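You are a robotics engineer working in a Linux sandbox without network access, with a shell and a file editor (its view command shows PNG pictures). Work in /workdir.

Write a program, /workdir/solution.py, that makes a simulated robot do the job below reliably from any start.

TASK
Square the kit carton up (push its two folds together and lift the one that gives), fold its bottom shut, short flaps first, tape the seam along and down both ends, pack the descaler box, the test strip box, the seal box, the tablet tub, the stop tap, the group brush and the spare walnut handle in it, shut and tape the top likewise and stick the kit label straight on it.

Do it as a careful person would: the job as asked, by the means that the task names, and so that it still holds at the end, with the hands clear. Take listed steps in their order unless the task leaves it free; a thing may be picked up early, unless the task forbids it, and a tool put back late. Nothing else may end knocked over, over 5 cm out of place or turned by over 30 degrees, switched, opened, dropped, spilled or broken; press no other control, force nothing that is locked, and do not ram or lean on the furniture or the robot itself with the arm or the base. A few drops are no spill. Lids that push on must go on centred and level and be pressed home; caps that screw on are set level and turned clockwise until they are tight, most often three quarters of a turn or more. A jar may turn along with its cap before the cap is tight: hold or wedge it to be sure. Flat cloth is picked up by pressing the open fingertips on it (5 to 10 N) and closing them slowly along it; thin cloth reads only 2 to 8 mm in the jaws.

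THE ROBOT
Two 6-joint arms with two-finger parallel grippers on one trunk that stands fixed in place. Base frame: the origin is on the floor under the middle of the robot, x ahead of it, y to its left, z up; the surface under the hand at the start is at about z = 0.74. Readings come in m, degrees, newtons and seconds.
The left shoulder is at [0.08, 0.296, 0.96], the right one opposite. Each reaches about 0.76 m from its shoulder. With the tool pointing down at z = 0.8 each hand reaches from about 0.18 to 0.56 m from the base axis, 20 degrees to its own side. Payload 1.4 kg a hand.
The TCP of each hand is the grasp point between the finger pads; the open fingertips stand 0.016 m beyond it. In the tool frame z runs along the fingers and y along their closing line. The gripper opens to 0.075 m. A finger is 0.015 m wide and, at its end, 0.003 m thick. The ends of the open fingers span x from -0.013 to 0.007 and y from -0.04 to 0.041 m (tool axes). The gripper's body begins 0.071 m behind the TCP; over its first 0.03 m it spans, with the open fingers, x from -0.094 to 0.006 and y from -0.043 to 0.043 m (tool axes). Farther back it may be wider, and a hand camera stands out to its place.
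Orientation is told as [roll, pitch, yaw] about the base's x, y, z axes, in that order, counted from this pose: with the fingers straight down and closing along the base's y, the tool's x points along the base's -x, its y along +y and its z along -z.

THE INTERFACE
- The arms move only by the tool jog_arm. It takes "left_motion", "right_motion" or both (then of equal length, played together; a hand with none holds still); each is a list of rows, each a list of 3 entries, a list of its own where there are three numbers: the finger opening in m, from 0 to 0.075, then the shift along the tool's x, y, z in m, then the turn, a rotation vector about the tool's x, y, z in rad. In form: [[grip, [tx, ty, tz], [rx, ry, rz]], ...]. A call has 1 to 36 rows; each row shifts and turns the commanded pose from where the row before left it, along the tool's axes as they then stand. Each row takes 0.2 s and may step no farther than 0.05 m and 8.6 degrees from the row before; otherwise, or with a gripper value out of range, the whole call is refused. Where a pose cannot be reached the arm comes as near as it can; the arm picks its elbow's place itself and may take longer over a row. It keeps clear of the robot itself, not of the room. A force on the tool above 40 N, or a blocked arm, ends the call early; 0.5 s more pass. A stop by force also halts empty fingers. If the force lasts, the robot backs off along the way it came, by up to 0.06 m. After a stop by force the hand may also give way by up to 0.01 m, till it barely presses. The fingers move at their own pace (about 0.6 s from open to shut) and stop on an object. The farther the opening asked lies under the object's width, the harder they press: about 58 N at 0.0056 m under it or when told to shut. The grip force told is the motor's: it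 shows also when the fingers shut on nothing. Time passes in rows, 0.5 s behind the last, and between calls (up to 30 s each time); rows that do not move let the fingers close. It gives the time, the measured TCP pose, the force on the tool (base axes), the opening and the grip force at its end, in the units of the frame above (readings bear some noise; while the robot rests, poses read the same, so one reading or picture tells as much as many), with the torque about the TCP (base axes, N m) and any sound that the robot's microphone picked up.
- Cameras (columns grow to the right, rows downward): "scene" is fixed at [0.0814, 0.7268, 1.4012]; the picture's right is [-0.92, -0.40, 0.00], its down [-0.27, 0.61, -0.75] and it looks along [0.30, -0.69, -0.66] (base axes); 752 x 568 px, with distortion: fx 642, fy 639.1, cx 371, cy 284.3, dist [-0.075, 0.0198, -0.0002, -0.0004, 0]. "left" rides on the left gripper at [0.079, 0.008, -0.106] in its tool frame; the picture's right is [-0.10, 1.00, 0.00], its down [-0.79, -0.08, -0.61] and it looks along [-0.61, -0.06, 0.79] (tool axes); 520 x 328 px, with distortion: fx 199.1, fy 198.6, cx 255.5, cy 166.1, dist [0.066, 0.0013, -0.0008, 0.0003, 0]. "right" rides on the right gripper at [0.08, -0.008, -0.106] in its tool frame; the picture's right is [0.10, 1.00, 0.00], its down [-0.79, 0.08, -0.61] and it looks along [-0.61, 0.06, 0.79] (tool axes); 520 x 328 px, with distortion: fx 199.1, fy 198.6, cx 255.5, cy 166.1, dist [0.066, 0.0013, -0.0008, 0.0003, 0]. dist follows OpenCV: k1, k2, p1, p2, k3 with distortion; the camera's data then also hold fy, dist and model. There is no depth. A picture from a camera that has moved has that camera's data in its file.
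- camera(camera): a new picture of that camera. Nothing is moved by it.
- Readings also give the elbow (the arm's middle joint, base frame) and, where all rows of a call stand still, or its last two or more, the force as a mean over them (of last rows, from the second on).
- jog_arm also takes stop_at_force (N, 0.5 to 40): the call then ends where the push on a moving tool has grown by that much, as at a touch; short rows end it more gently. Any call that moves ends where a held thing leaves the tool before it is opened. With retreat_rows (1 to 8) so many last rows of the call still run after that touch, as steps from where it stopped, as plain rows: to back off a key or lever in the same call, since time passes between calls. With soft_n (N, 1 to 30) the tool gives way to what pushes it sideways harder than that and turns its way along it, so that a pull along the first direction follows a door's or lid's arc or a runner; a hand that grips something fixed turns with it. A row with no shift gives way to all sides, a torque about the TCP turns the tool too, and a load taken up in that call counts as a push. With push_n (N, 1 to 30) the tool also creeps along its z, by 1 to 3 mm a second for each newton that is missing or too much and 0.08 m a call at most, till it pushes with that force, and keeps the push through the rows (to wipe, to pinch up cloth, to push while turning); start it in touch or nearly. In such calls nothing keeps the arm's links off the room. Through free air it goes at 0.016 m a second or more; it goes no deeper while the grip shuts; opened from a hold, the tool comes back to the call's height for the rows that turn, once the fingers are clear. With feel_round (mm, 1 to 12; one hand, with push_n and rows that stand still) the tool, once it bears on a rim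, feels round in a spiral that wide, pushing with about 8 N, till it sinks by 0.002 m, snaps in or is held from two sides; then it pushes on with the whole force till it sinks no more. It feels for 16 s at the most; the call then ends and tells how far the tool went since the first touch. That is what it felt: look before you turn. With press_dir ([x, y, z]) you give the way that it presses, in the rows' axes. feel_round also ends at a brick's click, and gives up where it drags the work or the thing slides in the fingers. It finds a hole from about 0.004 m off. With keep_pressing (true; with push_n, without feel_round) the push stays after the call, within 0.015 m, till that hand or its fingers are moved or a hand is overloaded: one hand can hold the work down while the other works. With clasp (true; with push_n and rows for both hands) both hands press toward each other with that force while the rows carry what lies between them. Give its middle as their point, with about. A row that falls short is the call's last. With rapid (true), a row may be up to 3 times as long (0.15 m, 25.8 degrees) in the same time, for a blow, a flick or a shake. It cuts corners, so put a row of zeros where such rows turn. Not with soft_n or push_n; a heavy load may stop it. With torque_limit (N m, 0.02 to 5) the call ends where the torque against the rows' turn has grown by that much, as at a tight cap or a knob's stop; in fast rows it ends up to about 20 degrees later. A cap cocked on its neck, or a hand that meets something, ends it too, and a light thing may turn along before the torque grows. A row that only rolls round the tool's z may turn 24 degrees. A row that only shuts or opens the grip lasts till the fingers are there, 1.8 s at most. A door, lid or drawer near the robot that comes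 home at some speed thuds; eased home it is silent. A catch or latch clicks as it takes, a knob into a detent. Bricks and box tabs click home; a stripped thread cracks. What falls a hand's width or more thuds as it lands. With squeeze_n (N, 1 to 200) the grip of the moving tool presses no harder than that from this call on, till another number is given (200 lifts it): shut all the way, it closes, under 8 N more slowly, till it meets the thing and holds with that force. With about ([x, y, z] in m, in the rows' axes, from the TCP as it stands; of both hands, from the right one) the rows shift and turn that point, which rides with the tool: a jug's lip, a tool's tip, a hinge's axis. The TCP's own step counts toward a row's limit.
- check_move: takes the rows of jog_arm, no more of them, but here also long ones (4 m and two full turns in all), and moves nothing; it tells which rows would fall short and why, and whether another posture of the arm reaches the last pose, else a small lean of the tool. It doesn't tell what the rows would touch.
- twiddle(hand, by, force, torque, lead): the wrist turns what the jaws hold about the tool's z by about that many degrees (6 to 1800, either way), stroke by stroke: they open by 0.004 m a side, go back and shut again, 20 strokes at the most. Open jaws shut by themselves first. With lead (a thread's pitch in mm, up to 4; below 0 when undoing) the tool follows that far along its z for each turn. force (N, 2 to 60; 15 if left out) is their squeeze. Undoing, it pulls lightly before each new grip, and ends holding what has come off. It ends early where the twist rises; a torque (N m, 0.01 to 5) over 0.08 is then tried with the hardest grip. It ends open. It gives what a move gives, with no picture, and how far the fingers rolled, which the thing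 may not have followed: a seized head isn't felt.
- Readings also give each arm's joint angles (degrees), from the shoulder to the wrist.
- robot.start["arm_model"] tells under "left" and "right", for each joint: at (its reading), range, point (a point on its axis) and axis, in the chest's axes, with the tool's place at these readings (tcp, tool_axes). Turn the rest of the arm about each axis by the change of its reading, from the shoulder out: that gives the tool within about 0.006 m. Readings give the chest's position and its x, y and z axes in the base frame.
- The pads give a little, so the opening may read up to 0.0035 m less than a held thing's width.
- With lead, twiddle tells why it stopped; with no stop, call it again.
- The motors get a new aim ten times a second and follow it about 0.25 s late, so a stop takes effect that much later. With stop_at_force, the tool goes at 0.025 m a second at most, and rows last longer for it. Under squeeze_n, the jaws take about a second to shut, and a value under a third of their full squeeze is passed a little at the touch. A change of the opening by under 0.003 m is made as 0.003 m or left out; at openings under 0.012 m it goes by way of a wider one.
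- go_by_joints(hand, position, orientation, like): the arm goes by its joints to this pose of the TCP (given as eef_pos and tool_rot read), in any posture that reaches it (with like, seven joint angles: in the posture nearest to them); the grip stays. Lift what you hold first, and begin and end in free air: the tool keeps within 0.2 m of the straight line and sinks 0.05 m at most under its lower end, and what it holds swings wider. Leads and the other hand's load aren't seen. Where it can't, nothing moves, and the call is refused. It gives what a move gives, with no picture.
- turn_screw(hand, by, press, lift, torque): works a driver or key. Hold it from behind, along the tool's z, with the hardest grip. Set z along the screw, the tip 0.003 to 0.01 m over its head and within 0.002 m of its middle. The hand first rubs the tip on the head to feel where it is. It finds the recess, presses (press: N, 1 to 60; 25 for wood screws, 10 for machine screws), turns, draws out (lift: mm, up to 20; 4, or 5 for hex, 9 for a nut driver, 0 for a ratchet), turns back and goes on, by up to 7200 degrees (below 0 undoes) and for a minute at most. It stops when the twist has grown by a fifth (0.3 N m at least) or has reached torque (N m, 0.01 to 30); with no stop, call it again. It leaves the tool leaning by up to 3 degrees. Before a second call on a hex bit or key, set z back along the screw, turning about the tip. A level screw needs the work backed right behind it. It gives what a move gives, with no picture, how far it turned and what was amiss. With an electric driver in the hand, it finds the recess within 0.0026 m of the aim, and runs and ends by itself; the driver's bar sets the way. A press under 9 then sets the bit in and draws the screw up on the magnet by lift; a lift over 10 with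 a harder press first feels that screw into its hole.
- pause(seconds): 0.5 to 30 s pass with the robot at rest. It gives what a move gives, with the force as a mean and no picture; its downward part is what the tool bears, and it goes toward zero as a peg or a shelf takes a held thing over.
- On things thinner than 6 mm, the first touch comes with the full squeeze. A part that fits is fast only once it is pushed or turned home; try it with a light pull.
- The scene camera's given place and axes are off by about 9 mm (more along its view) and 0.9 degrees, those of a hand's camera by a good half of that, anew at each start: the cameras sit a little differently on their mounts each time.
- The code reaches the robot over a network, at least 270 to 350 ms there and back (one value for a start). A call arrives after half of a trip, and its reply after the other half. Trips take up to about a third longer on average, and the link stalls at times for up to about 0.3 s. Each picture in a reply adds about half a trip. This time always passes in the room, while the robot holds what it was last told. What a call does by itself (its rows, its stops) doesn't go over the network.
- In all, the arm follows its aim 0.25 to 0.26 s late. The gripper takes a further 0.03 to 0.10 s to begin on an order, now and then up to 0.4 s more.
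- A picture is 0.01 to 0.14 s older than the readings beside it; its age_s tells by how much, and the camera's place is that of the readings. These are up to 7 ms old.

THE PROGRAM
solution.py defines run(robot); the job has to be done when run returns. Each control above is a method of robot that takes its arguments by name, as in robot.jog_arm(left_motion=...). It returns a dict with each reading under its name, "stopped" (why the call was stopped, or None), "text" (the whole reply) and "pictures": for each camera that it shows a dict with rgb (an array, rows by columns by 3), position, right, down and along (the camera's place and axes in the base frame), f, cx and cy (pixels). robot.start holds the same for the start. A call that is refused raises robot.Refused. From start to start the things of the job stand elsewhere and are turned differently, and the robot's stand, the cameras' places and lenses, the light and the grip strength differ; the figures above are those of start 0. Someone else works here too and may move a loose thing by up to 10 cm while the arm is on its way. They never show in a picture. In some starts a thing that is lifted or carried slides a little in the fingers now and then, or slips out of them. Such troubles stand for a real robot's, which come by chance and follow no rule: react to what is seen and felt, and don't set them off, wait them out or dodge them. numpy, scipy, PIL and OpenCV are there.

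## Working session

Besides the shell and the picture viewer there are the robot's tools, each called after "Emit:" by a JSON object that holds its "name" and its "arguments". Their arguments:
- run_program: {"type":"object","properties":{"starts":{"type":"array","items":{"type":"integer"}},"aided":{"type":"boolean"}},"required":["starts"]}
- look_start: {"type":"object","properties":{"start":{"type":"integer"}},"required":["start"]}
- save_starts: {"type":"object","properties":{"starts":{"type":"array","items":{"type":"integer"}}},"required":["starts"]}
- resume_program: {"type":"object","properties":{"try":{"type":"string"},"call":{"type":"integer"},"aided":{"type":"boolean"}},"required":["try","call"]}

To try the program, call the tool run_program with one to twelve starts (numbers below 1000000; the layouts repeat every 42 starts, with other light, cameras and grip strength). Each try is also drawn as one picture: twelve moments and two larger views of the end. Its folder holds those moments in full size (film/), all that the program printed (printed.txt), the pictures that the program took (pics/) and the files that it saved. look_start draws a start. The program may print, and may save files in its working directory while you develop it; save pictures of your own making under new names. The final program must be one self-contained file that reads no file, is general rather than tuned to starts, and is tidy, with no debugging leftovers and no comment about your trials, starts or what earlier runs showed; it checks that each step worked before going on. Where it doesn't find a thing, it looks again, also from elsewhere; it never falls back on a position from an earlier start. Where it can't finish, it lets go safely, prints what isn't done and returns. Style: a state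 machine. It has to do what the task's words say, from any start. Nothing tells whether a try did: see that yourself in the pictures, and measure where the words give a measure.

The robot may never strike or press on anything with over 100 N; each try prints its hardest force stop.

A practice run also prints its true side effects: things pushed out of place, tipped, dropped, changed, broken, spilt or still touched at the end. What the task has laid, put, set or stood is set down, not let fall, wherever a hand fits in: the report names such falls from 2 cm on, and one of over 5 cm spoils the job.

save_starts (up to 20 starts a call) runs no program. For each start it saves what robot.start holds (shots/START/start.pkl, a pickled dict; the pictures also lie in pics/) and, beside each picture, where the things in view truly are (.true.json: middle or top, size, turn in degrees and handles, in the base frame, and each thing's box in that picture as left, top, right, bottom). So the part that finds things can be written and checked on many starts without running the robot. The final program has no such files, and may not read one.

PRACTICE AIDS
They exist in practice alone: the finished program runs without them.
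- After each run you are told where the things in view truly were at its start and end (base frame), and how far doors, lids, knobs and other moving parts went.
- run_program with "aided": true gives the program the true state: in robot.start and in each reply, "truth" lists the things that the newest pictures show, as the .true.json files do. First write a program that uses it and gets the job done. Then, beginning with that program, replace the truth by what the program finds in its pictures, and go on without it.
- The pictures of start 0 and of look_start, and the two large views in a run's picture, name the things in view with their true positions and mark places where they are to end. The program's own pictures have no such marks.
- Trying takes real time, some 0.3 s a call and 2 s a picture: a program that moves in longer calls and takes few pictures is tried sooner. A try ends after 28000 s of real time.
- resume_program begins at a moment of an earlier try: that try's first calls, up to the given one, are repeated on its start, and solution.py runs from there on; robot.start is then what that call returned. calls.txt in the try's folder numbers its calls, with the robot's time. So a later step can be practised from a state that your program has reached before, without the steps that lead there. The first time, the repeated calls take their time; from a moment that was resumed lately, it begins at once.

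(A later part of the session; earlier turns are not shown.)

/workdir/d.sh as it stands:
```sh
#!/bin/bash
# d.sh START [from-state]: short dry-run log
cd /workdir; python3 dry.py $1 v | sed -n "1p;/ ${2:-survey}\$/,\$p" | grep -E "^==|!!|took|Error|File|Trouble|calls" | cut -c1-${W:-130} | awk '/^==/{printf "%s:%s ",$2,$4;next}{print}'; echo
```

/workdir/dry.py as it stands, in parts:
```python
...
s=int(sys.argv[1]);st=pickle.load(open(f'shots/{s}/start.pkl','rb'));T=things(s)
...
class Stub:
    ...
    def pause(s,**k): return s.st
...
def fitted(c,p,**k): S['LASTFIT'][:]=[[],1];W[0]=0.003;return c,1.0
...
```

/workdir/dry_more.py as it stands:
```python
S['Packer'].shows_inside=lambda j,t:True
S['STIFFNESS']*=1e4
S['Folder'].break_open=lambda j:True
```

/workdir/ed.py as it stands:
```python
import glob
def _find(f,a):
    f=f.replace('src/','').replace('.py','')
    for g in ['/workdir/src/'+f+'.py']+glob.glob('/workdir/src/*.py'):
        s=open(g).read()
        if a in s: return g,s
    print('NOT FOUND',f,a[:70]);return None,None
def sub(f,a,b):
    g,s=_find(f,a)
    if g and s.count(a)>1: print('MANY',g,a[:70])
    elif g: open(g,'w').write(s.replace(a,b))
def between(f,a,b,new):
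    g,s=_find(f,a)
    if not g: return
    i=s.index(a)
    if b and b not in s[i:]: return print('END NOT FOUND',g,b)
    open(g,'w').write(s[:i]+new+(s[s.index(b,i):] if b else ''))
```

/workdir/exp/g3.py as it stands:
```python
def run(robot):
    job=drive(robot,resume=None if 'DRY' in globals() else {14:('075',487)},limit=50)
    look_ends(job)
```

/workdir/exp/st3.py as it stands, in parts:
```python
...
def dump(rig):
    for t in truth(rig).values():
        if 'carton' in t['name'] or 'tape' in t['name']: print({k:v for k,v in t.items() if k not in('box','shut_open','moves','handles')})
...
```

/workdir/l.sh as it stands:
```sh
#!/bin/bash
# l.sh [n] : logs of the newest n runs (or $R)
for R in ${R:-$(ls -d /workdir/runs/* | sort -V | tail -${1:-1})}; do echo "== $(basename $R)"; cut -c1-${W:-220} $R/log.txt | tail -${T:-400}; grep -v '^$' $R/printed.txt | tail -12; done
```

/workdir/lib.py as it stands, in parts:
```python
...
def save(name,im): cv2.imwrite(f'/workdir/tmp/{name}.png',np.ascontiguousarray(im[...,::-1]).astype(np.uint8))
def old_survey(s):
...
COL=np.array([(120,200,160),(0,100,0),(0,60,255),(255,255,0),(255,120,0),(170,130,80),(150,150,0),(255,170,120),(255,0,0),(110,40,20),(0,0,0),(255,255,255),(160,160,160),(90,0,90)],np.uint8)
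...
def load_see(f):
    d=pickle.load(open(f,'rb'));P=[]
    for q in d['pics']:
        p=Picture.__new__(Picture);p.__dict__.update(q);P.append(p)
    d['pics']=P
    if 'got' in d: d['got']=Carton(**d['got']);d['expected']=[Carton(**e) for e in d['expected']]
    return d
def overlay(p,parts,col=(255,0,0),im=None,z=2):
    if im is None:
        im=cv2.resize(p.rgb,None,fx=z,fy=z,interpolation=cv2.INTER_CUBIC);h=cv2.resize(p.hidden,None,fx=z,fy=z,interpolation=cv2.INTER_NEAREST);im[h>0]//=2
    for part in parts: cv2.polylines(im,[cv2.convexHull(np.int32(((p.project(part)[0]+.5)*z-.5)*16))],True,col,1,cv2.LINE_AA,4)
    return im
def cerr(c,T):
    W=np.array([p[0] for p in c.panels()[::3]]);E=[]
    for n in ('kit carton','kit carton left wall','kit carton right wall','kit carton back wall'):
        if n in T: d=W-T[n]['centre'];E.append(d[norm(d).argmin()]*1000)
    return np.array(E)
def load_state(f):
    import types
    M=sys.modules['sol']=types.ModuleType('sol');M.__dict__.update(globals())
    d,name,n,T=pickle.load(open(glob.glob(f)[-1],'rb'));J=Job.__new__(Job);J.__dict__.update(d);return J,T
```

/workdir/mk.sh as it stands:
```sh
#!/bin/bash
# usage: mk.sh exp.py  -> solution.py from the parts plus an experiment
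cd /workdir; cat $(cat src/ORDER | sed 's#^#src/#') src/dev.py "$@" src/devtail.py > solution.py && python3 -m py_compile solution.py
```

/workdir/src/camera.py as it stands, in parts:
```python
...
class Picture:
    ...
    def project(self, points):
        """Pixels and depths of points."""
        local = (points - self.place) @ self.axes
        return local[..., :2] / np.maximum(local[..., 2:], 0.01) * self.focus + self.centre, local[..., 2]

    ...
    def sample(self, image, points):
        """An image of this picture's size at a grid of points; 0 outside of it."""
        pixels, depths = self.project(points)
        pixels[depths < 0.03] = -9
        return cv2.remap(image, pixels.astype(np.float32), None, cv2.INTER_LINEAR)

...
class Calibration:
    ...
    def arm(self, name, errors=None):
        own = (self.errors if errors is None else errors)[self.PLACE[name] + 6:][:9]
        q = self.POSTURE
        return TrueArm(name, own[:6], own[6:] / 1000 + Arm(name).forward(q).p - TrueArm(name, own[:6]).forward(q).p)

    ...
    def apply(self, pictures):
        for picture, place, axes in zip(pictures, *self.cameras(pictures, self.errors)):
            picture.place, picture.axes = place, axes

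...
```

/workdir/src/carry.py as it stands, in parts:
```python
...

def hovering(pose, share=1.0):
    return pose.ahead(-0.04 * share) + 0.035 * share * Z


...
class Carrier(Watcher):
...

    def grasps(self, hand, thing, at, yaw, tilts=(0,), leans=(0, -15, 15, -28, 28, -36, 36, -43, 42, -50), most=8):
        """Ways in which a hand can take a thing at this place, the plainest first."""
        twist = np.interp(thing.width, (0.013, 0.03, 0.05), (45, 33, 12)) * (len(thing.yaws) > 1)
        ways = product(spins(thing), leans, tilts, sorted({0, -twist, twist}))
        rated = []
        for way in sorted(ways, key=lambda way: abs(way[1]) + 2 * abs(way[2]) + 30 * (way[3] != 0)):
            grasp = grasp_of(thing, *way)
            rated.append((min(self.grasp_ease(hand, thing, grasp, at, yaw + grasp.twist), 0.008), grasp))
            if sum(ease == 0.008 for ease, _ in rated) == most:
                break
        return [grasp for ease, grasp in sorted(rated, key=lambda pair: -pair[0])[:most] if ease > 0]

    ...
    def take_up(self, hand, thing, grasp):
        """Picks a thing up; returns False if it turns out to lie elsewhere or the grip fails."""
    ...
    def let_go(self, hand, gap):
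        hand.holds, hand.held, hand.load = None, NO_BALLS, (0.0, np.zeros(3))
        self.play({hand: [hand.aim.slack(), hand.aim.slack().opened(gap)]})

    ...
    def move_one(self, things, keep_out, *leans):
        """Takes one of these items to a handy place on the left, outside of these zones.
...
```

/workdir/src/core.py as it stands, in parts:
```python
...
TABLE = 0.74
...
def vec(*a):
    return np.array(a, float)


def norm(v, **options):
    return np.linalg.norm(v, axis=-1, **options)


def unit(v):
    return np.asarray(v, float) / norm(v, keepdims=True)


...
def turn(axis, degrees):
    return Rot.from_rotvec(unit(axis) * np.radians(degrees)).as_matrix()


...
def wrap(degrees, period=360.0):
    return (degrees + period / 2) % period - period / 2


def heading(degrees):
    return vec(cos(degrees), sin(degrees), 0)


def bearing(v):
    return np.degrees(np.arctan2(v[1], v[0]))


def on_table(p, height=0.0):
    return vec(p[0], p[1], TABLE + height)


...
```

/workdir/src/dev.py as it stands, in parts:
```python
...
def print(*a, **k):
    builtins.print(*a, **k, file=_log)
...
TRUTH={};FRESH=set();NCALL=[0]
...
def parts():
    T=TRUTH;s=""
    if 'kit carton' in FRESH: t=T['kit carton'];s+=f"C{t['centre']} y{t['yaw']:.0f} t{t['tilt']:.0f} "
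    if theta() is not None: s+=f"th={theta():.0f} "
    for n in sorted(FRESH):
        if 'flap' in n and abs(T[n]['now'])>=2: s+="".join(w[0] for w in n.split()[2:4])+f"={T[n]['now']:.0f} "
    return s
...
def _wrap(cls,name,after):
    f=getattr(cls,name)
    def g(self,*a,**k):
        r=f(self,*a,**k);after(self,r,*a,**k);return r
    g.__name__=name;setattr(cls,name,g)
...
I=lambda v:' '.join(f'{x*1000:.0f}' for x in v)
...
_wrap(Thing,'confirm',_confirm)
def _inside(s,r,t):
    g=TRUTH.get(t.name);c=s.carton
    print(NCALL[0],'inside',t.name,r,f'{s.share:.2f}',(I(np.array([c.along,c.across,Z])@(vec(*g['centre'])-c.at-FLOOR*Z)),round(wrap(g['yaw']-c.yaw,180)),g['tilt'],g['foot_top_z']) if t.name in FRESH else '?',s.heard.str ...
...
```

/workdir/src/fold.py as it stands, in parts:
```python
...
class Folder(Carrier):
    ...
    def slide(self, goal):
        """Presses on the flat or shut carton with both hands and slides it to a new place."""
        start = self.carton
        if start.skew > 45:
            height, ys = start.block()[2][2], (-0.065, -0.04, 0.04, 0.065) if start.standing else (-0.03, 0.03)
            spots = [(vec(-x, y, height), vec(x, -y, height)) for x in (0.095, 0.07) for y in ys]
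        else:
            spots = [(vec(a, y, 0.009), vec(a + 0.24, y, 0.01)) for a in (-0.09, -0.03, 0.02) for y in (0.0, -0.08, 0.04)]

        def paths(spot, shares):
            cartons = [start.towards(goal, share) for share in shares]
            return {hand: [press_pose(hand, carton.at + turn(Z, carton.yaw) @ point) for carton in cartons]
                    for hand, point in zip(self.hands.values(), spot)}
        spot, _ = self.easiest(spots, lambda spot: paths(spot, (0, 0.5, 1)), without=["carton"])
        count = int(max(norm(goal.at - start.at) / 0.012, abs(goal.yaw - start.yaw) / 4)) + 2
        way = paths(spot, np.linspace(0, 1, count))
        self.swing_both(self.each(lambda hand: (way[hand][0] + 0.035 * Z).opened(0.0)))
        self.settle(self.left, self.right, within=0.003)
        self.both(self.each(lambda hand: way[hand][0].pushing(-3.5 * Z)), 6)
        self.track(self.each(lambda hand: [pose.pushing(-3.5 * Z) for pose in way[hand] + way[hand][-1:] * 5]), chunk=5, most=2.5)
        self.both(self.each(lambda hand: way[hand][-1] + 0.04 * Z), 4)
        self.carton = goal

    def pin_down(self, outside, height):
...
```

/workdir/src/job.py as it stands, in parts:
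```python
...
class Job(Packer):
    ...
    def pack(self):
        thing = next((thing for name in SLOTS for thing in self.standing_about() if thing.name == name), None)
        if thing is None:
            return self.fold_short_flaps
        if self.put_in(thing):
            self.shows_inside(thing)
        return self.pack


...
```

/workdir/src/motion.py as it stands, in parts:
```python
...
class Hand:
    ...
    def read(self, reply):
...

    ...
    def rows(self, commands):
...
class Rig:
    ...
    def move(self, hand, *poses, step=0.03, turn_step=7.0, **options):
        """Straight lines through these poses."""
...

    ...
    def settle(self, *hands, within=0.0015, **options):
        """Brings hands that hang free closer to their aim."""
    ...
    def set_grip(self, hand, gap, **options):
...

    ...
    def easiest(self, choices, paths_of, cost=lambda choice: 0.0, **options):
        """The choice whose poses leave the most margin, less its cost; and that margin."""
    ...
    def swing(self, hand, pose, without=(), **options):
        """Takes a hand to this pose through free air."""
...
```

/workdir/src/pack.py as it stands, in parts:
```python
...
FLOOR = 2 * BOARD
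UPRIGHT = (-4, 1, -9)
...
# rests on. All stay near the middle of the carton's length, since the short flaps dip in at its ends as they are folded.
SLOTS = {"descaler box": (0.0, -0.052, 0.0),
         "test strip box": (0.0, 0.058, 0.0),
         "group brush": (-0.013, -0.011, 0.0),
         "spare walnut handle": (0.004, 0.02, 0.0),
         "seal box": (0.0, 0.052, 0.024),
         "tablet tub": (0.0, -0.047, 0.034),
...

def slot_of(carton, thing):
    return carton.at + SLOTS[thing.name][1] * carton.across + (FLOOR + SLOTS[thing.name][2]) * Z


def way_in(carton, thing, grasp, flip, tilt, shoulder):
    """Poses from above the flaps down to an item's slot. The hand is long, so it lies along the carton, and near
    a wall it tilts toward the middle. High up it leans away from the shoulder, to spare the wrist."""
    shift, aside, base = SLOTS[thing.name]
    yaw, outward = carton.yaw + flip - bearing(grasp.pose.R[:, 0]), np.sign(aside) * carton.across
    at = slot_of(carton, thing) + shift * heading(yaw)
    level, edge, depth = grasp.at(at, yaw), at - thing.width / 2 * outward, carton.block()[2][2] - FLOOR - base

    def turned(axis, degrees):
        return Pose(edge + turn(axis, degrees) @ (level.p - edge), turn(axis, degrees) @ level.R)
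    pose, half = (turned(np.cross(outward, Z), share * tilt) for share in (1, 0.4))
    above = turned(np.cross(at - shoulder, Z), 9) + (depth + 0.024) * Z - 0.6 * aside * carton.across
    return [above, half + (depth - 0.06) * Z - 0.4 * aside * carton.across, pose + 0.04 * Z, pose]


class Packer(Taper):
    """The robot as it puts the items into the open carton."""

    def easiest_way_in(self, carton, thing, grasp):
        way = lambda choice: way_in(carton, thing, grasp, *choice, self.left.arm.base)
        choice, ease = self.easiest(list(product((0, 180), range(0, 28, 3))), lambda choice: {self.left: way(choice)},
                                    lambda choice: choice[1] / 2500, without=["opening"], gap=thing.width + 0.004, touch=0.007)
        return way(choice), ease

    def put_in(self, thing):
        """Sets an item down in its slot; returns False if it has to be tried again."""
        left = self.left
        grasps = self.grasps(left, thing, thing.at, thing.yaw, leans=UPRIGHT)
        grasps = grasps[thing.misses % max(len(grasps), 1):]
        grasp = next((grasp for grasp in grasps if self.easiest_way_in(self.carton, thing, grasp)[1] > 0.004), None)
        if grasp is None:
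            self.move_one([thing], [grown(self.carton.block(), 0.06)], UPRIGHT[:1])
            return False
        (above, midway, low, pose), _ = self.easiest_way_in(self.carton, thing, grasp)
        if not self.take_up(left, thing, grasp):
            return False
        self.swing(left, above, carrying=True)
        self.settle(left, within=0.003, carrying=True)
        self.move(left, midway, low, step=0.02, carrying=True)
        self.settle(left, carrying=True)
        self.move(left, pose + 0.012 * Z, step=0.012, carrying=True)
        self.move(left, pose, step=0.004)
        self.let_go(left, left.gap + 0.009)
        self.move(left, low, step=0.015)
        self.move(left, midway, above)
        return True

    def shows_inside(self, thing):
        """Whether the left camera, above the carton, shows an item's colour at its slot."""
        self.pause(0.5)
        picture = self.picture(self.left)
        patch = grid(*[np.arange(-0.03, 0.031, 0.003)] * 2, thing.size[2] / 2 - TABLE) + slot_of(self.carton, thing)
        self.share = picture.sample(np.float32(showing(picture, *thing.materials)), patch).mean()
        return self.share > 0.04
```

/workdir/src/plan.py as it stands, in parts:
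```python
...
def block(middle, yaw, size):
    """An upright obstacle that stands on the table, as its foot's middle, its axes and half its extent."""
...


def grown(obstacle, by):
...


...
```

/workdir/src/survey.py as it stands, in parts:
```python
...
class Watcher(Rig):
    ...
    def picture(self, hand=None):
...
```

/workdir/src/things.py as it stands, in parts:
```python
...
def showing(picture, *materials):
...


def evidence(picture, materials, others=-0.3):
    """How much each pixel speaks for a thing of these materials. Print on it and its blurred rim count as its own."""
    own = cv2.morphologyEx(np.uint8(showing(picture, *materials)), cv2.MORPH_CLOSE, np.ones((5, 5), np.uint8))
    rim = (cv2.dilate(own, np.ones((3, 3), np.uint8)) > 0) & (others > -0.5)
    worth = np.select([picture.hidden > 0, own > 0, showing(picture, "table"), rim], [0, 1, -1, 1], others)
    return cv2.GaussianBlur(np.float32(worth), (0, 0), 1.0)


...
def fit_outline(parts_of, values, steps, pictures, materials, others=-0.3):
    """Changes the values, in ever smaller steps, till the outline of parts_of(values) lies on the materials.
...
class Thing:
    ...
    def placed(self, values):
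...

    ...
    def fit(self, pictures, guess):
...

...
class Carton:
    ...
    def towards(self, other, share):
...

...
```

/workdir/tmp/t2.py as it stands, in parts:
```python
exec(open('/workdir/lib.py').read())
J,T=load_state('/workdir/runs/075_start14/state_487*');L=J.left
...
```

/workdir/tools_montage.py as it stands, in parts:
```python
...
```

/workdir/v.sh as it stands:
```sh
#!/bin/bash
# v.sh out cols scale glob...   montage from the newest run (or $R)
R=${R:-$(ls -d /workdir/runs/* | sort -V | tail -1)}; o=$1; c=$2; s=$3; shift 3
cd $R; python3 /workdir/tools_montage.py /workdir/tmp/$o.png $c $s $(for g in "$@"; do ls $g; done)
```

View /workdir/tmp/e.png

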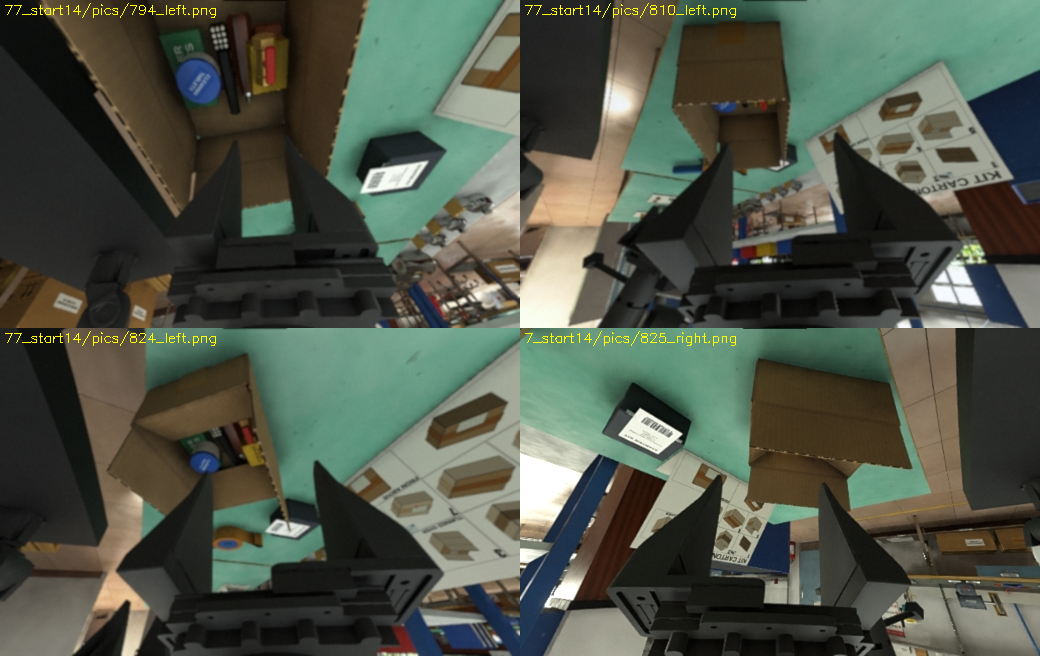

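```bash
cd /workdir
python3 - <<'E'
from ed import *
sub('carry','''tilts=(0,), leans=(0, -15, 15, -28, 28, -36, 36, -43, 42, -50), most=8):''','''tilts=(0,), leans=LEANS, most=8):''')
sub('carry','''def hovering(''','''LEANS = (0, -15, 15, -28, 28, -36, 36, -43, 42, -50)


def hovering(''')
between('pack','SLOTS = {','def slot_of','''SLOTS = {"descaler box": (0.0, -0.055, 0.0),
         "test strip box": (0.0, 0.058, 0.0),
         "spare walnut handle": (0.004, 0.02, 0.0),
         "group brush": (-0.013, -0.012, 0.0),
         "seal box": (0.0, 0.052, 0.024),
         "tablet tub": (0.0, -0.05, 0.034),
         "stop tap": (0.0, 0.046, 0.05)}


''')
between('pack','def slot_of','def way_in','''def slot_of(carton, thing, grasp, flip):
    """An item's place and turn in the carton."""
    shift, aside, base = SLOTS[thing.name]
    yaw = carton.yaw + flip - bearing(grasp.pose.R[:, 0])
    return carton.at + shift * heading(yaw) + aside * carton.across + (FLOOR + base) * Z, yaw


''')
sub('pack','''    shift, aside, base = SLOTS[thing.name]
    yaw, outward = carton.yaw + flip - bearing(grasp.pose.R[:, 0]), np.sign(aside) * carton.across
    at = slot_of(carton, thing) + shift * heading(yaw)
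''','''    _, aside, base = SLOTS[thing.name]
    (at, yaw), outward = slot_of(carton, thing, grasp, flip), np.sign(aside) * carton.across
''')
between('pack','class Packer','','''class Packer(Taper):
    """The robot as it puts the items into the open carton."""

    def easiest_way_in(self, thing, grasp):
        """The way to an item's slot, the slot, and the margin."""
        way = lambda choice: way_in(self.carton, thing, grasp, *choice, self.left.arm.base)
        choice, ease = self.easiest(list(product((0, 180), range(0, 28, 3))), lambda choice: {self.left: way(choice)},
                                    lambda choice: choice[1] / 2500, without=["opening"], gap=thing.width + 0.004, touch=0.007)
        return way(choice), slot_of(self.carton, thing, grasp, choice[0]), ease

    def go_in(self, way, **options):
        left, pose = self.left, way[-1]
        self.settle(left, within=0.003, **options)
        self.move(left, *way[1:-1], step=0.02, **options)
        self.settle(left, **options)
        self.move(left, pose + 0.012 * Z, step=0.012, **options)
        self.move(left, pose, step=0.004)

    def come_out(self, way):
        self.let_go(self.left, self.left.gap + 0.009)
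        self.move(self.left, way[-2], step=0.015)
        self.move(self.left, way[1], way[0])

    def lies_off(self, thing, at, yaw):
        """How far along the carton the left camera shows an item from its slot; None if it does not show it."""
        self.pause(0.5)
        parts_of = lambda values: [part + (at[2] - TABLE) * Z for part in thing.placed(values)]
        values, agreement, _ = fit_outline(parts_of, (*at[:2], yaw), (0.005, 0.005, 4.0), [self.picture(self.left)], thing.materials, -0.6)
        self.fit = values, agreement
        return (on_table(values) - at) @ self.carton.along if agreement > 0.0 else None

    def put_in(self, thing):
        """Sets an item down in its slot, or else makes it readier for that."""
        left = self.left
        grasps = [grasp for grasp in self.grasps(left, thing, thing.at, thing.yaw, leans=UPRIGHT) if not grasp.twist]
        grasps = grasps[thing.misses % max(len(grasps), 1):]
        grasp = next((grasp for grasp in grasps if self.easiest_way_in(thing, grasp)[2] > 0.004), None)
        if grasp is None:
            return self.move_one([thing], [grown(self.carton.block(), 0.06)], UPRIGHT[:1])
        way, slot, _ = self.easiest_way_in(thing, grasp)
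        if not self.take_up(left, thing, grasp):
            return
        self.swing(left, way[0], carrying=True)
        self.go_in(way, carrying=True)
        self.come_out(way)
        self.lies_off(thing, *slot)


''')
sub('job','''        if self.put_in(thing):
            self.shows_inside(thing)
''','''        self.put_in(thing)
''')
between('dev','def _inside(','_lg=','''def _inside(s,r,t,at,yaw):
    g=TRUTH.get(t.name);c=s.carton;A=np.array([c.along,c.across,Z])
    print(NCALL[0],'inside',t.name[-10:],f'q{s.fit[1]:.2f} seen',I(A[:2]@(on_table(s.fit[0])-at)),'true',(I(A@(vec(*g['centre'])-at)),round(wrap(g['yaw']-yaw)),g['tilt']) if t.name in FRESH else '?',s.heard.strip());s.heard=''
    pickle.dump(dict(pics=[dict(LASTPIC[0].__dict__)],name=t.name,at=(at,yaw),carton=c.__dict__,truth={n:TRUTH[n] for n in FRESH}),open(f'in_{NCALL[0]}.pkl','wb'))
_wrap(Packer,'lies_off',_inside)
LASTPIC=[None]
_wrap(Watcher,'picture',lambda s,r,*a:LASTPIC.__setitem__(0,r))
''')
E
sed -i "s/S\['Packer'\].shows_inside=.*/S['Packer'].lies_off=lambda j,*a:0.0/" dry_more.py
sed -i "s/('075',487)/('077',702)/" exp/g3.py; ./mk.sh exp/g3.py;  ./d.sh 14 pack | tail -8; sed -n 702,703p runs/077_start14/calls.txt
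```

```text
417:pack 427 took True l z[-0.1  0.  -1. ] tw0 gap30
437:pack 447 took True l z[-0.  0. -1.] tw0 gap13
457:pack 467 took True l z[ 0.  0. -1.] tw0 gap50
480:pack 490 took True l z[ 0.  0. -1.] tw0 gap52
500:pack 510 took True l z[ 0.3 -0.  -1. ] tw0 gap22
515:pack 525 took True l z[-0.  0. -1.] tw0 gap22
538:pack 538:fold_short_flaps 562:fold_long_flaps 604:take_gun 615 took True r z[ 0.1  0.  -1. ] tw0 gap22
615:tape_seam 688:lay_gun 
702 1330.5 s camera
703 1337.6 s jog_arm
```

Emit:
{"name": "resume_program", "arguments": {"try": "077_start14", "call": 702, "aided": true}}

```text
start 14: the program ran to its end; ended at 1550 s after 123 calls; force stops 0; side effects: none; picture: runs/078_start14/film.png
truly, at the start (base frame, m): kit carton middle [0.415, -0.025, 0.742], turned -90.0 degrees; descaler box middle [0.626, 0.173, 0.757], turned 66.0 degrees; kit carton inside top [0.37, -0.025, 0.828], turned -90.0 degrees; test strip box middle [0.344, 0.323, 0.751], turned -66.0 degrees; seal box middle [0.538, 0.19, 0.753], turned -97.0 degrees; tablet tub middle [0.43, 0.33, 0.759], turned 130.0 degrees; stop tap middle [0.59, 0.268, 0.758], turned 49.0 degrees; group brush middle [0.644, 0.07, 0.755], turned -170.0 degrees; spare walnut handle middle [0.637, -0.099, 0.754], turned 162.0 degrees; kit label middle [0.645, -0.25, 0.815], turned -90.0 degrees; kit carton back bottom flap middle [0.321, -0.195, 0.752], turned to 0.0 degrees (shut 90.0, open 0.0); kit carton front bottom flap middle [0.321, -0.025, 0.742], turned to 0.0 degrees (shut 90.0, open 0.0); kit carton left bottom flap middle [0.325, 0.01, 0.749], turned to 0.0 degrees (shut 90.0, open 0.0); kit carton right bottom flap middle [0.325, -0.23, 0.745], turned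 to -0.0 degrees (shut 90.0, open 0.0); kit carton back wall middle [0.415, -0.195, 0.752], turned to 178.0 degrees (shut 90.0, open 0.0); kit carton left wall middle [0.415, 0.01, 0.749], turned to 2.0 degrees (shut 90.0, open 0.0)
truly, at the end (base frame, m): kit carton middle [0.51, 0.032, 0.792], turned -36.0 degrees; seal box middle [0.49, 0.001, 0.784], turned -36.0 degrees; tablet tub middle [0.433, -0.069, 0.801], turned -84.0 degrees; stop tap middle [0.487, 0.001, 0.815], turned 146.0 degrees; kit label middle [0.645, -0.25, 0.815], turned -90.0 degrees; kit carton back top flap middle [0.418, -0.097, 0.883], turned to 20.9 degrees (shut 90.0, open 0.0); kit carton back wall middle [0.409, -0.11, 0.792], turned to 90.3 degrees (shut 90.0, open 0.0); kit carton left top flap middle [0.396, 0.007, 0.843], turned to 84.4 degrees (shut 90.0, open 0.0); kit carton left wall middle [0.361, 0.032, 0.792], turned to 89.7 degrees (shut 90.0, open 0.0); kit carton right top flap middle [0.524, -0.085, 0.841], turned to 87.3 degrees (shut 90.0, open 0.0); kit carton front top flap middle [0.5, 0.018, 0.883], turned to 23.8 degrees (shut 90.0, open 0.0); kit carton right wall middle [0.559, -0.11, 0.792], turned to 89.7 degrees (shut 90.0, open 0.0); kit carton right bottom flap middle [0.524, -0.085, 0.745], turned to 89.7 degrees (shut 90.0, open 0.0)
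truly, parts that move: kit carton back bottom flap turns from 90 (shut) to 0 (open) degrees: 0 at the start, 0 to 90.3 on the way, 90.1 at the end; kit carton front bottom flap turns from 90 (shut) to 0 (open) degrees: 0 at the start, 0 to 90.2 on the way, 90.1 at the end; kit carton left bottom flap turns from 90 (shut) to 0 (open) degrees: 0 at the start, 0 to 90 on the way, 89.7 at the end; kit carton right bottom flap turns from 90 (shut) to 0 (open) degrees: -0 at the start, -0 to 90 on the way, 89.7 at the end; kit carton back wall turns from 90 (shut) to 0 (open) degrees: 178 at the start, 90.3 to 178 on the way, 90.3 at the end; kit carton left wall turns from 90 (shut) to 0 (open) degrees: 2 at the start, 2 to 89.7 on the way, 89.7 at the end; kit carton left top flap turns from 90 (shut) to 0 (open) degrees: 1.3 at the start, -0.5 to 147 on the way, 84.4 at the end; kit carton right wall turns from 90 (shut) to 0 (open) degrees: 89.1 at the start, 89.1 to 89.7 on the way, 89.7 at the end
```

```bash
cd /workdir; W=130 ./l.sh | sed 's/ g22 C/ C/'
```

```text
== 078_start14
== 702 1330s pack
705 conf stop tap True q0.71 0,-2,2
713 took True l z[-0.3  0.  -1. ] tw39 gap24
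717 1360s let go | l [0.275 0.501 0.761] off[0 1 1] 1d g24  C[0.426, 0.004, 0.792] y-89 t90 th=89 lb=90 rb=90 
719 set [0.28 0.5 ] 4,1,-1 
== 719 1363s pack
722 conf stop tap True q0.79 2,2,-1
730 took True l z[ 0.  0. -1.] tw0 gap24
740 1397s let go | l [0.378 0.004 0.823] off[-1  2  2] 0d g24  C[0.426, 0.004, 0.792] y-89 t90 th=89 bb=90 fb=90 lb=90 rb=90 
745 inside stop tap q0.24 seen 0 1 true ('-2 1 18', 1, 10) 
== 745 1403s pack
== 745 1403s fold_short_flaps
758 1430s steer  C[0.456, 0.017, 0.792] y-50 t90 th=89 
764 SEE q0.88 n3 [  0.39   -0.038 -50.39   90.   ] f0 err [0 1 1] max 2 C[0.456, 0.017, 0.792] y-50 t90 th=89 rb=90 
773 1465s fold_short  C[0.448, 0.011, 0.792] y-50 t90 th=89 lt=84 rb=90 rt=87 
779 SEE q0.86 n3 [  0.379  -0.046 -49.64   90.   ] f0 err [-3  0  1] max 4 C[0.448, 0.011, 0.792] y-50 t90 th=89 lb=90 lt=84 rb=90
== 779 1473s fold_long_flaps
792 1498s bend_long  C[0.457, 0.001, 0.792] y-59 t90 th=90 ft=24 lb=90 lt=84 rb=90 rt=87 
798 SEE q0.83 n3 [  0.383  -0.047 -59.25   90.   ] f0 err [ 0 -3  1] max 4 C[0.457, 0.001, 0.792] y-59 t90 th=90 ft=24 lb=90 lt=84
813 1535s bend_long  C[0.51, 0.032, 0.792] y-36 t90 th=90 bt=21 ft=24 lb=90 lt=84 rb=90 rt=87 
825 SEE q0.77 n6 [  0.46  -0.04 -35.    90.  ] f29 err [ 0 -1  1] max 2 C[0.51, 0.032, 0.792] y-36 t90 th=90 bt=21 ft=24 lt=84 rb=
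Traceback (most recent call last):
  File "solution.py", line 2203, in run
    try: _run(robot)
         ~~~~^^^^^^^
  File "solution.py", line 2197, in run
    job=drive(robot,resume=None if 'DRY' in globals() else {14:('077',702)},limit=50)
  File "solution.py", line 2153, in drive
    was=state.__name__;state=state()
                             ~~~~~^^
  File "solution.py", line 2006, in fold_long_flaps
    self.see_carton()
    ~~~~~~~~~~~~~~~^^
  File "solution.py", line 2120, in _dsee
    try: return _see(self,*e,**free)
                ~~~~^^^^^^^^^^^^^^^^
  File "solution.py", line 1183, in see_carton
    raise Trouble("the carton does not look as it should")
sol.Trouble: the carton does not look as it should
```

```bash
cd /workdir; sed -n 60,100p lib.py | grep -A12 "^def load_see\|^def overlay" | head -40
```

```text
def load_see(f):
    d=pickle.load(open(f,'rb'));P=[]
    for q in d['pics']:
        p=Picture.__new__(Picture);p.__dict__.update(q);P.append(p)
    d['pics']=P
    if 'got' in d: d['got']=Carton(**d['got']);d['expected']=[Carton(**e) for e in d['expected']]
    return d
def overlay(p,parts,col=(255,0,0),im=None,z=2):
    if im is None:
        im=cv2.resize(p.rgb,None,fx=z,fy=z,interpolation=cv2.INTER_CUBIC);h=cv2.resize(p.hidden,None,fx=z,fy=z,interpolation=cv2.INTER_NEAREST);im[h>0]//=2
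    for part in parts: cv2.polylines(im,[cv2.convexHull(np.int32(((p.project(part)[0]+.5)*z-.5)*16))],True,col,1,cv2.LINE_AA,4)
    return im
def cerr(c,T):
    W=np.array([p[0] for p in c.panels()[::3]]);E=[]
    for n in ('kit carton','kit carton left wall','kit carton right wall','kit carton back wall'):
        if n in T: d=W-T[n]['centre'];E.append(d[norm(d).argmin()]*1000)
    return np.array(E)
def load_state(f):
    import types
    M=sys.modules['sol']=types.ModuleType('sol');M.__dict__.update(globals())
```

```bash
cd /workdir && cat > tmp/s.py <<'E'
exec(open('/workdir/lib.py').read())
d=load_see(sys.argv[1]);c=d['got'];rows=[]
for p in d['pics'][:int(sys.argv[2]) if len(sys.argv)>2 else 3]:
    px=p.project(np.vstack(c.parts()))[0];m=(px.min(0)+px.max(0))/2;s=max((px.max(0)-px.min(0)).max()*0.65,50)
    cut=lambda im:cv2.warpAffine(im,150/s*np.c_[np.eye(2),-(m-s)],(300,300))
    rows.append(np.vstack([cut(overlay(p,c.parts(),z=1)),cut(COL[p.labels])]))
    print(p.name,round(c.fitted([p])[1],2),end='; ')
save('e',np.hstack(rows))
E
python3 tmp/s.py runs/078_start14/see_825.pkl
```

```text
left 0.54; right 0.75; scene 0.05; 
```

View /workdir/tmp/e.png

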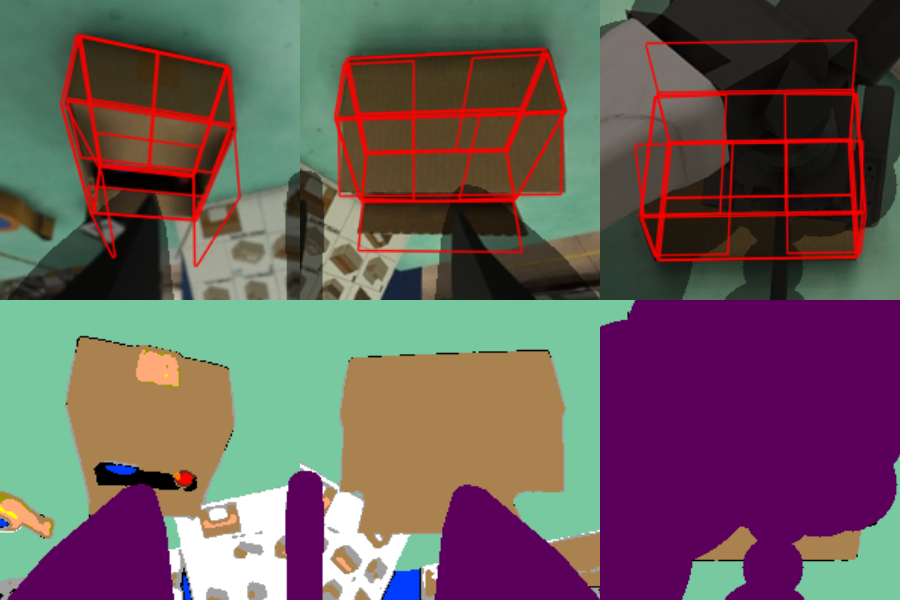

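```bash
cd /workdir && python3 - <<'E'
from ed import *
sub('fold','''            carton = goal
        self.set_grip(left, 0.035)''','''            carton = carton.towards(goal, 1)
        self.set_grip(left, 0.035)''')
sub('things','''    rim = (cv2.dilate(own''','''    if "cardboard" in materials:
        _, patches, sizes, _ = cv2.connectedComponentsWithStats(1 - (own | picture.hidden))
        own |= (patches > 0) & (sizes[patches, cv2.CC_STAT_AREA] < 0.02 * own.size) & ~showing(picture, "table", "white")
    rim = (cv2.dilate(own''')
sub('things','''Print on it and its blurred rim count as its own."""''','''Print on it and its blurred rim count as its own,
    and so does what shows through the carton's opening."""''')
E
cat > tmp/t3.py <<'E'
exec(open('/workdir/lib.py').read())
for f in sorted(glob.glob('/workdir/runs/07[2478]_start14/see_*.pkl')):
    d=load_see(f);c=d['got']
    if 'see_825' in f: c=replace(c,folds=(28,88,26,88))
    c,q=c.fitted(d['pics'][:3],**d['free']);E=cerr(c,d['truth']);print(f.split('/')[3][:3],f[-7:-4],round(q,2),E.mean(0).round(),end=' | ')
E
python3 tmp/t3.py; sed -i "s/('077',702)/('078',779)/" exp/g3.py; ./mk.sh exp/g3.py
```

```text
072 263 0.92 [ 1. -1. -2.] | 072 287 0.93 [ 1. -1. -2.] | 072 305 0.94 [-0. -2. -0.] | 072 318 0.94 [-1. -1.  1.] | 072 334 0.93 [-1. -0.  1.] | Traceback (most recent call last):
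  File "/workdir/tmp/t3.py", line 5, in <module>
    c,q=c.fitted(d['pics'][:3],**d['free']);E=cerr(c,d['truth']);print(f.split('/')[3][:3],f[-7:-4],round(q,2),E.mean(0).round(),end=' | ')
        ~~~~~~~~^^^^^^^^^^^^^^^^^^^^^^^^^^^
TypeError: Carton.fitted() got an unexpected keyword argument 'free_folds'
```

Emit:
{"name": "resume_program", "arguments": {"try": "078_start14", "call": 779, "aided": true}}

```text
start 14: the program ran to its end; ended at 1745 s after 157 calls; force stops 0; side effects: none; picture: runs/079_start14/film.png
truly, at the start (base frame, m): kit carton middle [0.415, -0.025, 0.742], turned -90.0 degrees; descaler box middle [0.626, 0.173, 0.757], turned 66.0 degrees; kit carton inside top [0.37, -0.025, 0.828], turned -90.0 degrees; test strip box middle [0.344, 0.323, 0.751], turned -66.0 degrees; seal box middle [0.538, 0.19, 0.753], turned -97.0 degrees; tablet tub middle [0.43, 0.33, 0.759], turned 130.0 degrees; stop tap middle [0.59, 0.268, 0.758], turned 49.0 degrees; group brush middle [0.644, 0.07, 0.755], turned -170.0 degrees; spare walnut handle middle [0.637, -0.099, 0.754], turned 162.0 degrees; kit label middle [0.645, -0.25, 0.815], turned -90.0 degrees; kit carton back bottom flap middle [0.321, -0.195, 0.752], turned to 0.0 degrees (shut 90.0, open 0.0); kit carton front bottom flap middle [0.321, -0.025, 0.742], turned to 0.0 degrees (shut 90.0, open 0.0); kit carton left bottom flap middle [0.325, 0.01, 0.749], turned to 0.0 degrees (shut 90.0, open 0.0); kit carton right bottom flap middle [0.325, -0.23, 0.745], turned to -0.0 degrees (shut 90.0, open 0.0); kit carton back wall middle [0.415, -0.195, 0.752], turned to 178.0 degrees (shut 90.0, open 0.0); kit carton left wall middle [0.415, 0.01, 0.749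], turned to 2.0 degrees (shut 90.0, open 0.0)
truly, at the end (base frame, m): kit carton middle [0.512, 0.029, 0.792], turned -36.0 degrees; kit label middle [0.645, -0.25, 0.815], turned -90.0 degrees; blue tape gun middle [0.505, -0.481, 0.769], turned 40.0 degrees; kit carton back wall middle [0.411, -0.112, 0.792], turned to 90.3 degrees (shut 90.0, open 0.0); kit carton back top flap middle [0.436, -0.077, 0.843], turned to 90.2 degrees (shut 90.0, open 0.0); kit carton right top flap middle [0.525, -0.088, 0.839], turned to 90.0 degrees (shut 90.0, open 0.0)
truly, parts that move: kit carton back bottom flap turns from 90 (shut) to 0 (open) degrees: 0 at the start, 0 to 90.1 on the way, 90 at the end; kit carton front bottom flap turns from 90 (shut) to 0 (open) degrees: 0 at the start, 0 to 90.1 on the way, 90 at the end; kit carton left bottom flap turns from 90 (shut) to 0 (open) degrees: 0 at the start, 0 to 89.9 on the way, 89.7 at the end; kit carton right bottom flap turns from 90 (shut) to 0 (open) degrees: -0 at the start, -0 to 89.9 on the way, 89.7 at the end; kit carton back wall turns from 90 (shut) to 0 (open) degrees: 178 at the start, 90.3 to 178 on the way, 90.3 at the end; kit carton left wall turns from 90 (shut) to 0 (open) degrees: 2 at the start, 2 to 89.7 on the way, 89.7 at the end; kit carton back top flap turns from 90 (shut) to 0 (open) degrees: 1.3 at the start, -1.5 to 90.3 on the way, 90.2 at the end; kit carton front top flap turns from 90 (shut) to 0 (open) degrees: -1.5 at the start, -1.5 to 90.1 on the way, 90.1 at the end
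```

```bash
cd /workdir; W=120 ./l.sh | sed 's/ g22 C/ C/' | awk '!/ \[.*true/ || /snap/ || NR%3==0'
```

```text
== 079_start14
== 779 1474s fold_long_flaps
792 1497s bend_long  C[0.457, 0.002, 0.792] y-59 t90 th=90 fb=90 ft=24 lb=90 rt=87 
798 SEE q0.91 n3 [  0.382  -0.046 -58.89   90.   ] f0 err [-1 -3  1] max 3 C[0.457, 0.002, 0.792] y-59 t90 th=90 ft=24 l
813 1534s bend_long  C[0.512, 0.029, 0.792] y-36 t90 th=90 bt=21 ft=24 lb=90 lt=84 rb=90 rt=87 
819 SEE q0.90 n3 [  0.462  -0.042 -36.5    90.   ] f29 err [1 0 1] max 2 C[0.512, 0.029, 0.792] y-36 t90 th=90 bt=21 ft=
829 1564s press_long  C[0.512, 0.029, 0.792] y-36 t90 th=90 bt=48 ft=42 lt=87 rb=90 rt=87 
835 SEE q0.91 n3 [  0.461  -0.043 -36.5    90.   ] f50 err [ 0 -1  1] max 3 C[0.512, 0.029, 0.792] y-36 t90 th=90 bt=48 
== 835 1571s take_gun
839 conf tape gun True q0.84 -3,-5,-0
845 took True r z[ 0.1  0.  -1. ] tw0 gap22
== 845 1592s tape_seam
852 [-138 -55] a106 H0 V0 at -138 -1 -56 true -140 -5 -59 C 2 -1 -1 
856 [-133 -49] a106 H7 V0 at -133 0 -54 true -134 -0 -58 C 2 -1 -1 
857 [-133 -43] a106 H7 V0 at -132 0 -45 true -135 -1 -50 C 2 -1 -1 snap, rip
859 [-133 -31] a106 H7 V0 at -132 0 -31 true -135 -1 -37 C 2 -1 -1 rip
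862 [-133 -12] a106 H3 V0 at -133 2 -12 true -135 0 -17 C 2 -1 -1 
865 [-133 6] a106 H2 V0 at -129 1 7 true -131 -2 2 C 2 -1 -1 
869 [-113 8] a102 H1 V1 at -103 -1 14 true -101 -6 12 C 2 -1 -1 
872 [-113 8] a100 H2 V4 at -110 0 14 true -110 -1 10 C 2 -1 -1 rip
875 [-93 8] a94 H2 V10 at -104 -1 14 true -106 -4 10 C 2 -1 -1 
880 [-42 16] a76 H2 V7 at -45 -1 15 true -47 -3 11 C 2 -1 -1 
883 [9 16] a60 H2 V7 at 10 -3 16 true 6 -4 11 C 2 -1 -1 rip
886 [61 14] a43 H2 V7 at 63 -3 14 true 58 -6 10 C 2 -1 -1 rip
889 [101 14] a34 H2 V7 at 101 0 14 true 95 -3 10 C 2 -1 -1 
893 [111 14] a32 H2 V1 at 109 2 14 true 102 -3 11 C 2 -1 -1 
896 [122 14] a32 H2 V1 at 121 -0 13 true 115 -3 9 C 2 -1 -1 
899 [133 14] a32 H2 V1 at 135 -0 8 true 130 -4 4 C 2 -1 -1 
902 [142 -5] a32 H-3 V1 at 142 13 -19 true 135 11 -21 C 2 -1 -1 
905 [143 -21] a32 H-7 V2 at 143 3 -22 true 137 3 -25 C 2 -1 -1 rip
908 [143 -44] a32 H-7 V2 at 144 -0 -44 true 137 -1 -47 C 2 -1 -1 rip
911 [149 -44] a56 H-6 V0 at 144 -3 -37 true 139 -5 -41 C 2 -1 -1 snap
== 915 1698s lay_gun
920 1713s let go | r [ 0.457 -0.543  0.762] off[-2  1 -2] 1d g22 rip snap C[0.512, 0.029, 0.792] y-36 t90 th=90 
922 set [ 0.44 -0.56] -4,-6,0 
928 SEE q0.91 n3 [  0.461  -0.042 -36.5    90.   ] f90 err [-1  0  1] max 2 C[0.512, 0.029, 0.792] y-36 t90 th=90 bt=90 
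```

```bash
cd /workdir && sed -n '/^85[0-8] /p' runs/079_start14/log.txt | cut -c1-100; ./v.sh e 2 1 'end_*.png'; python3 -c "
from PIL import Image
im=Image.open('/workdir/runs/079_start14/film.png');print(im.size);w,h=im.size
e=Image.open('/workdir/tmp/e.png');b=im.crop((0,int(h*0.55),w,h));b=b.resize((1040,int(b.size[1]*1040/w)))
o=Image.new('RGB',(1040,e.size[1]+b.size[1]));o.paste(e,(0,0));o.paste(b,(0,e.size[1]));o.save('/workdir/tmp/e.png')"
```

```text
850 [-158 -55] a106 H0 V0 at -158 -2 -53 true -160 -7 -56 g22 C 2 -1 -1 
851 [-158 -55] a106 H0 V0 at -159 -2 -54 true -160 -7 -56 g22 C 2 -1 -1 
852 [-138 -55] a106 H0 V0 at -138 -1 -56 true -140 -5 -59 g22 C 2 -1 -1 
853 [-134 -55] a106 H3 V0 at -134 1 -56 true -134 -2 -59 g22 C 2 -1 -1 rip
855 [-134 -55] a106 H7 V0 at -133 -0 -57 true -135 -1 -60 g22 C 2 -1 -1 
856 [-133 -49] a106 H7 V0 at -133 0 -54 true -134 -0 -58 g22 C 2 -1 -1 
857 [-133 -43] a106 H7 V0 at -132 0 -45 true -135 -1 -50 g22 C 2 -1 -1 snap, rip
858 [-133 -37] a106 H7 V0 at -133 0 -38 true -135 -1 -43 g22 C 2 -1 -1 
(1280, 1000)
```

View /workdir/tmp/e.png

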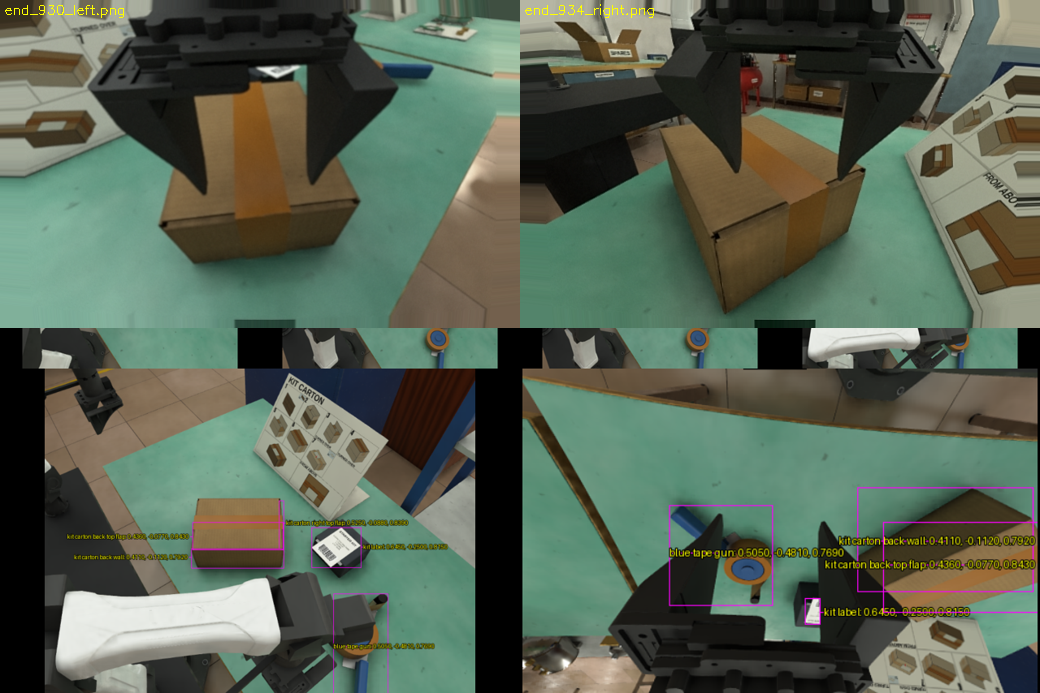

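```bash
cd /workdir
cat > tmp/t4.py <<'E'
exec(open('/workdir/lib.py').read())
J,T=load_state('/workdir/runs/079_start14/state_915*');print(J.label.at,J.label.yaw,J.leaflet.at,J.leaflet.yaw,J.gun_home)
P,_=old_survey(14);J.calibration.apply(P)
lf=J.leaflet;R=turn(Z,lf.yaw);a=np.linspace(-.22,.22,660);b=np.linspace(.32,0,480)
sl=unit(vec(0,.166,.265));pts=lf.at+(a[None,:,None]*X+vec(0,-.096,0)+b[:,None,None]*sl)@R.T
def q(p):
    v=p.sample(1-p.hidden,pts[::20,::20]).mean();c=pts[240,330];return v**3/norm(p.place-c)*abs(unit(p.place-c)@R@np.cross(X,sl))*p.focus[0]
b=max([p for p in P if p.name!='scene'],key=q);A=b.sample(b.rgb,pts)
ims=[]
c=J.label.at+.075*Z
for p in sorted([p for p in P if p.name!='scene' and p.sample(1-p.hidden,c[None,None]+np.zeros((1,1,3)))[0,0]>0],key=lambda p:norm(p.place-c))[:4]:
    m=p.project(c)[0];ims.append(cv2.warpAffine(p.rgb,2*np.c_[np.eye(2),-(m-60)],(240,240))[::-1,::-1])
save('e',np.hstack([A,np.vstack([np.hstack(ims[:2]),np.hstack(ims[2:])])]))
E
python3 tmp/t4.py
```

```text
[ 0.641 -0.251  0.74 ] -90.5 [0.824 0.056 0.74 ] -88.51190476190476 (array([ 0.353, -0.468,  0.74 ]), np.float64(2.850162866449523))
```

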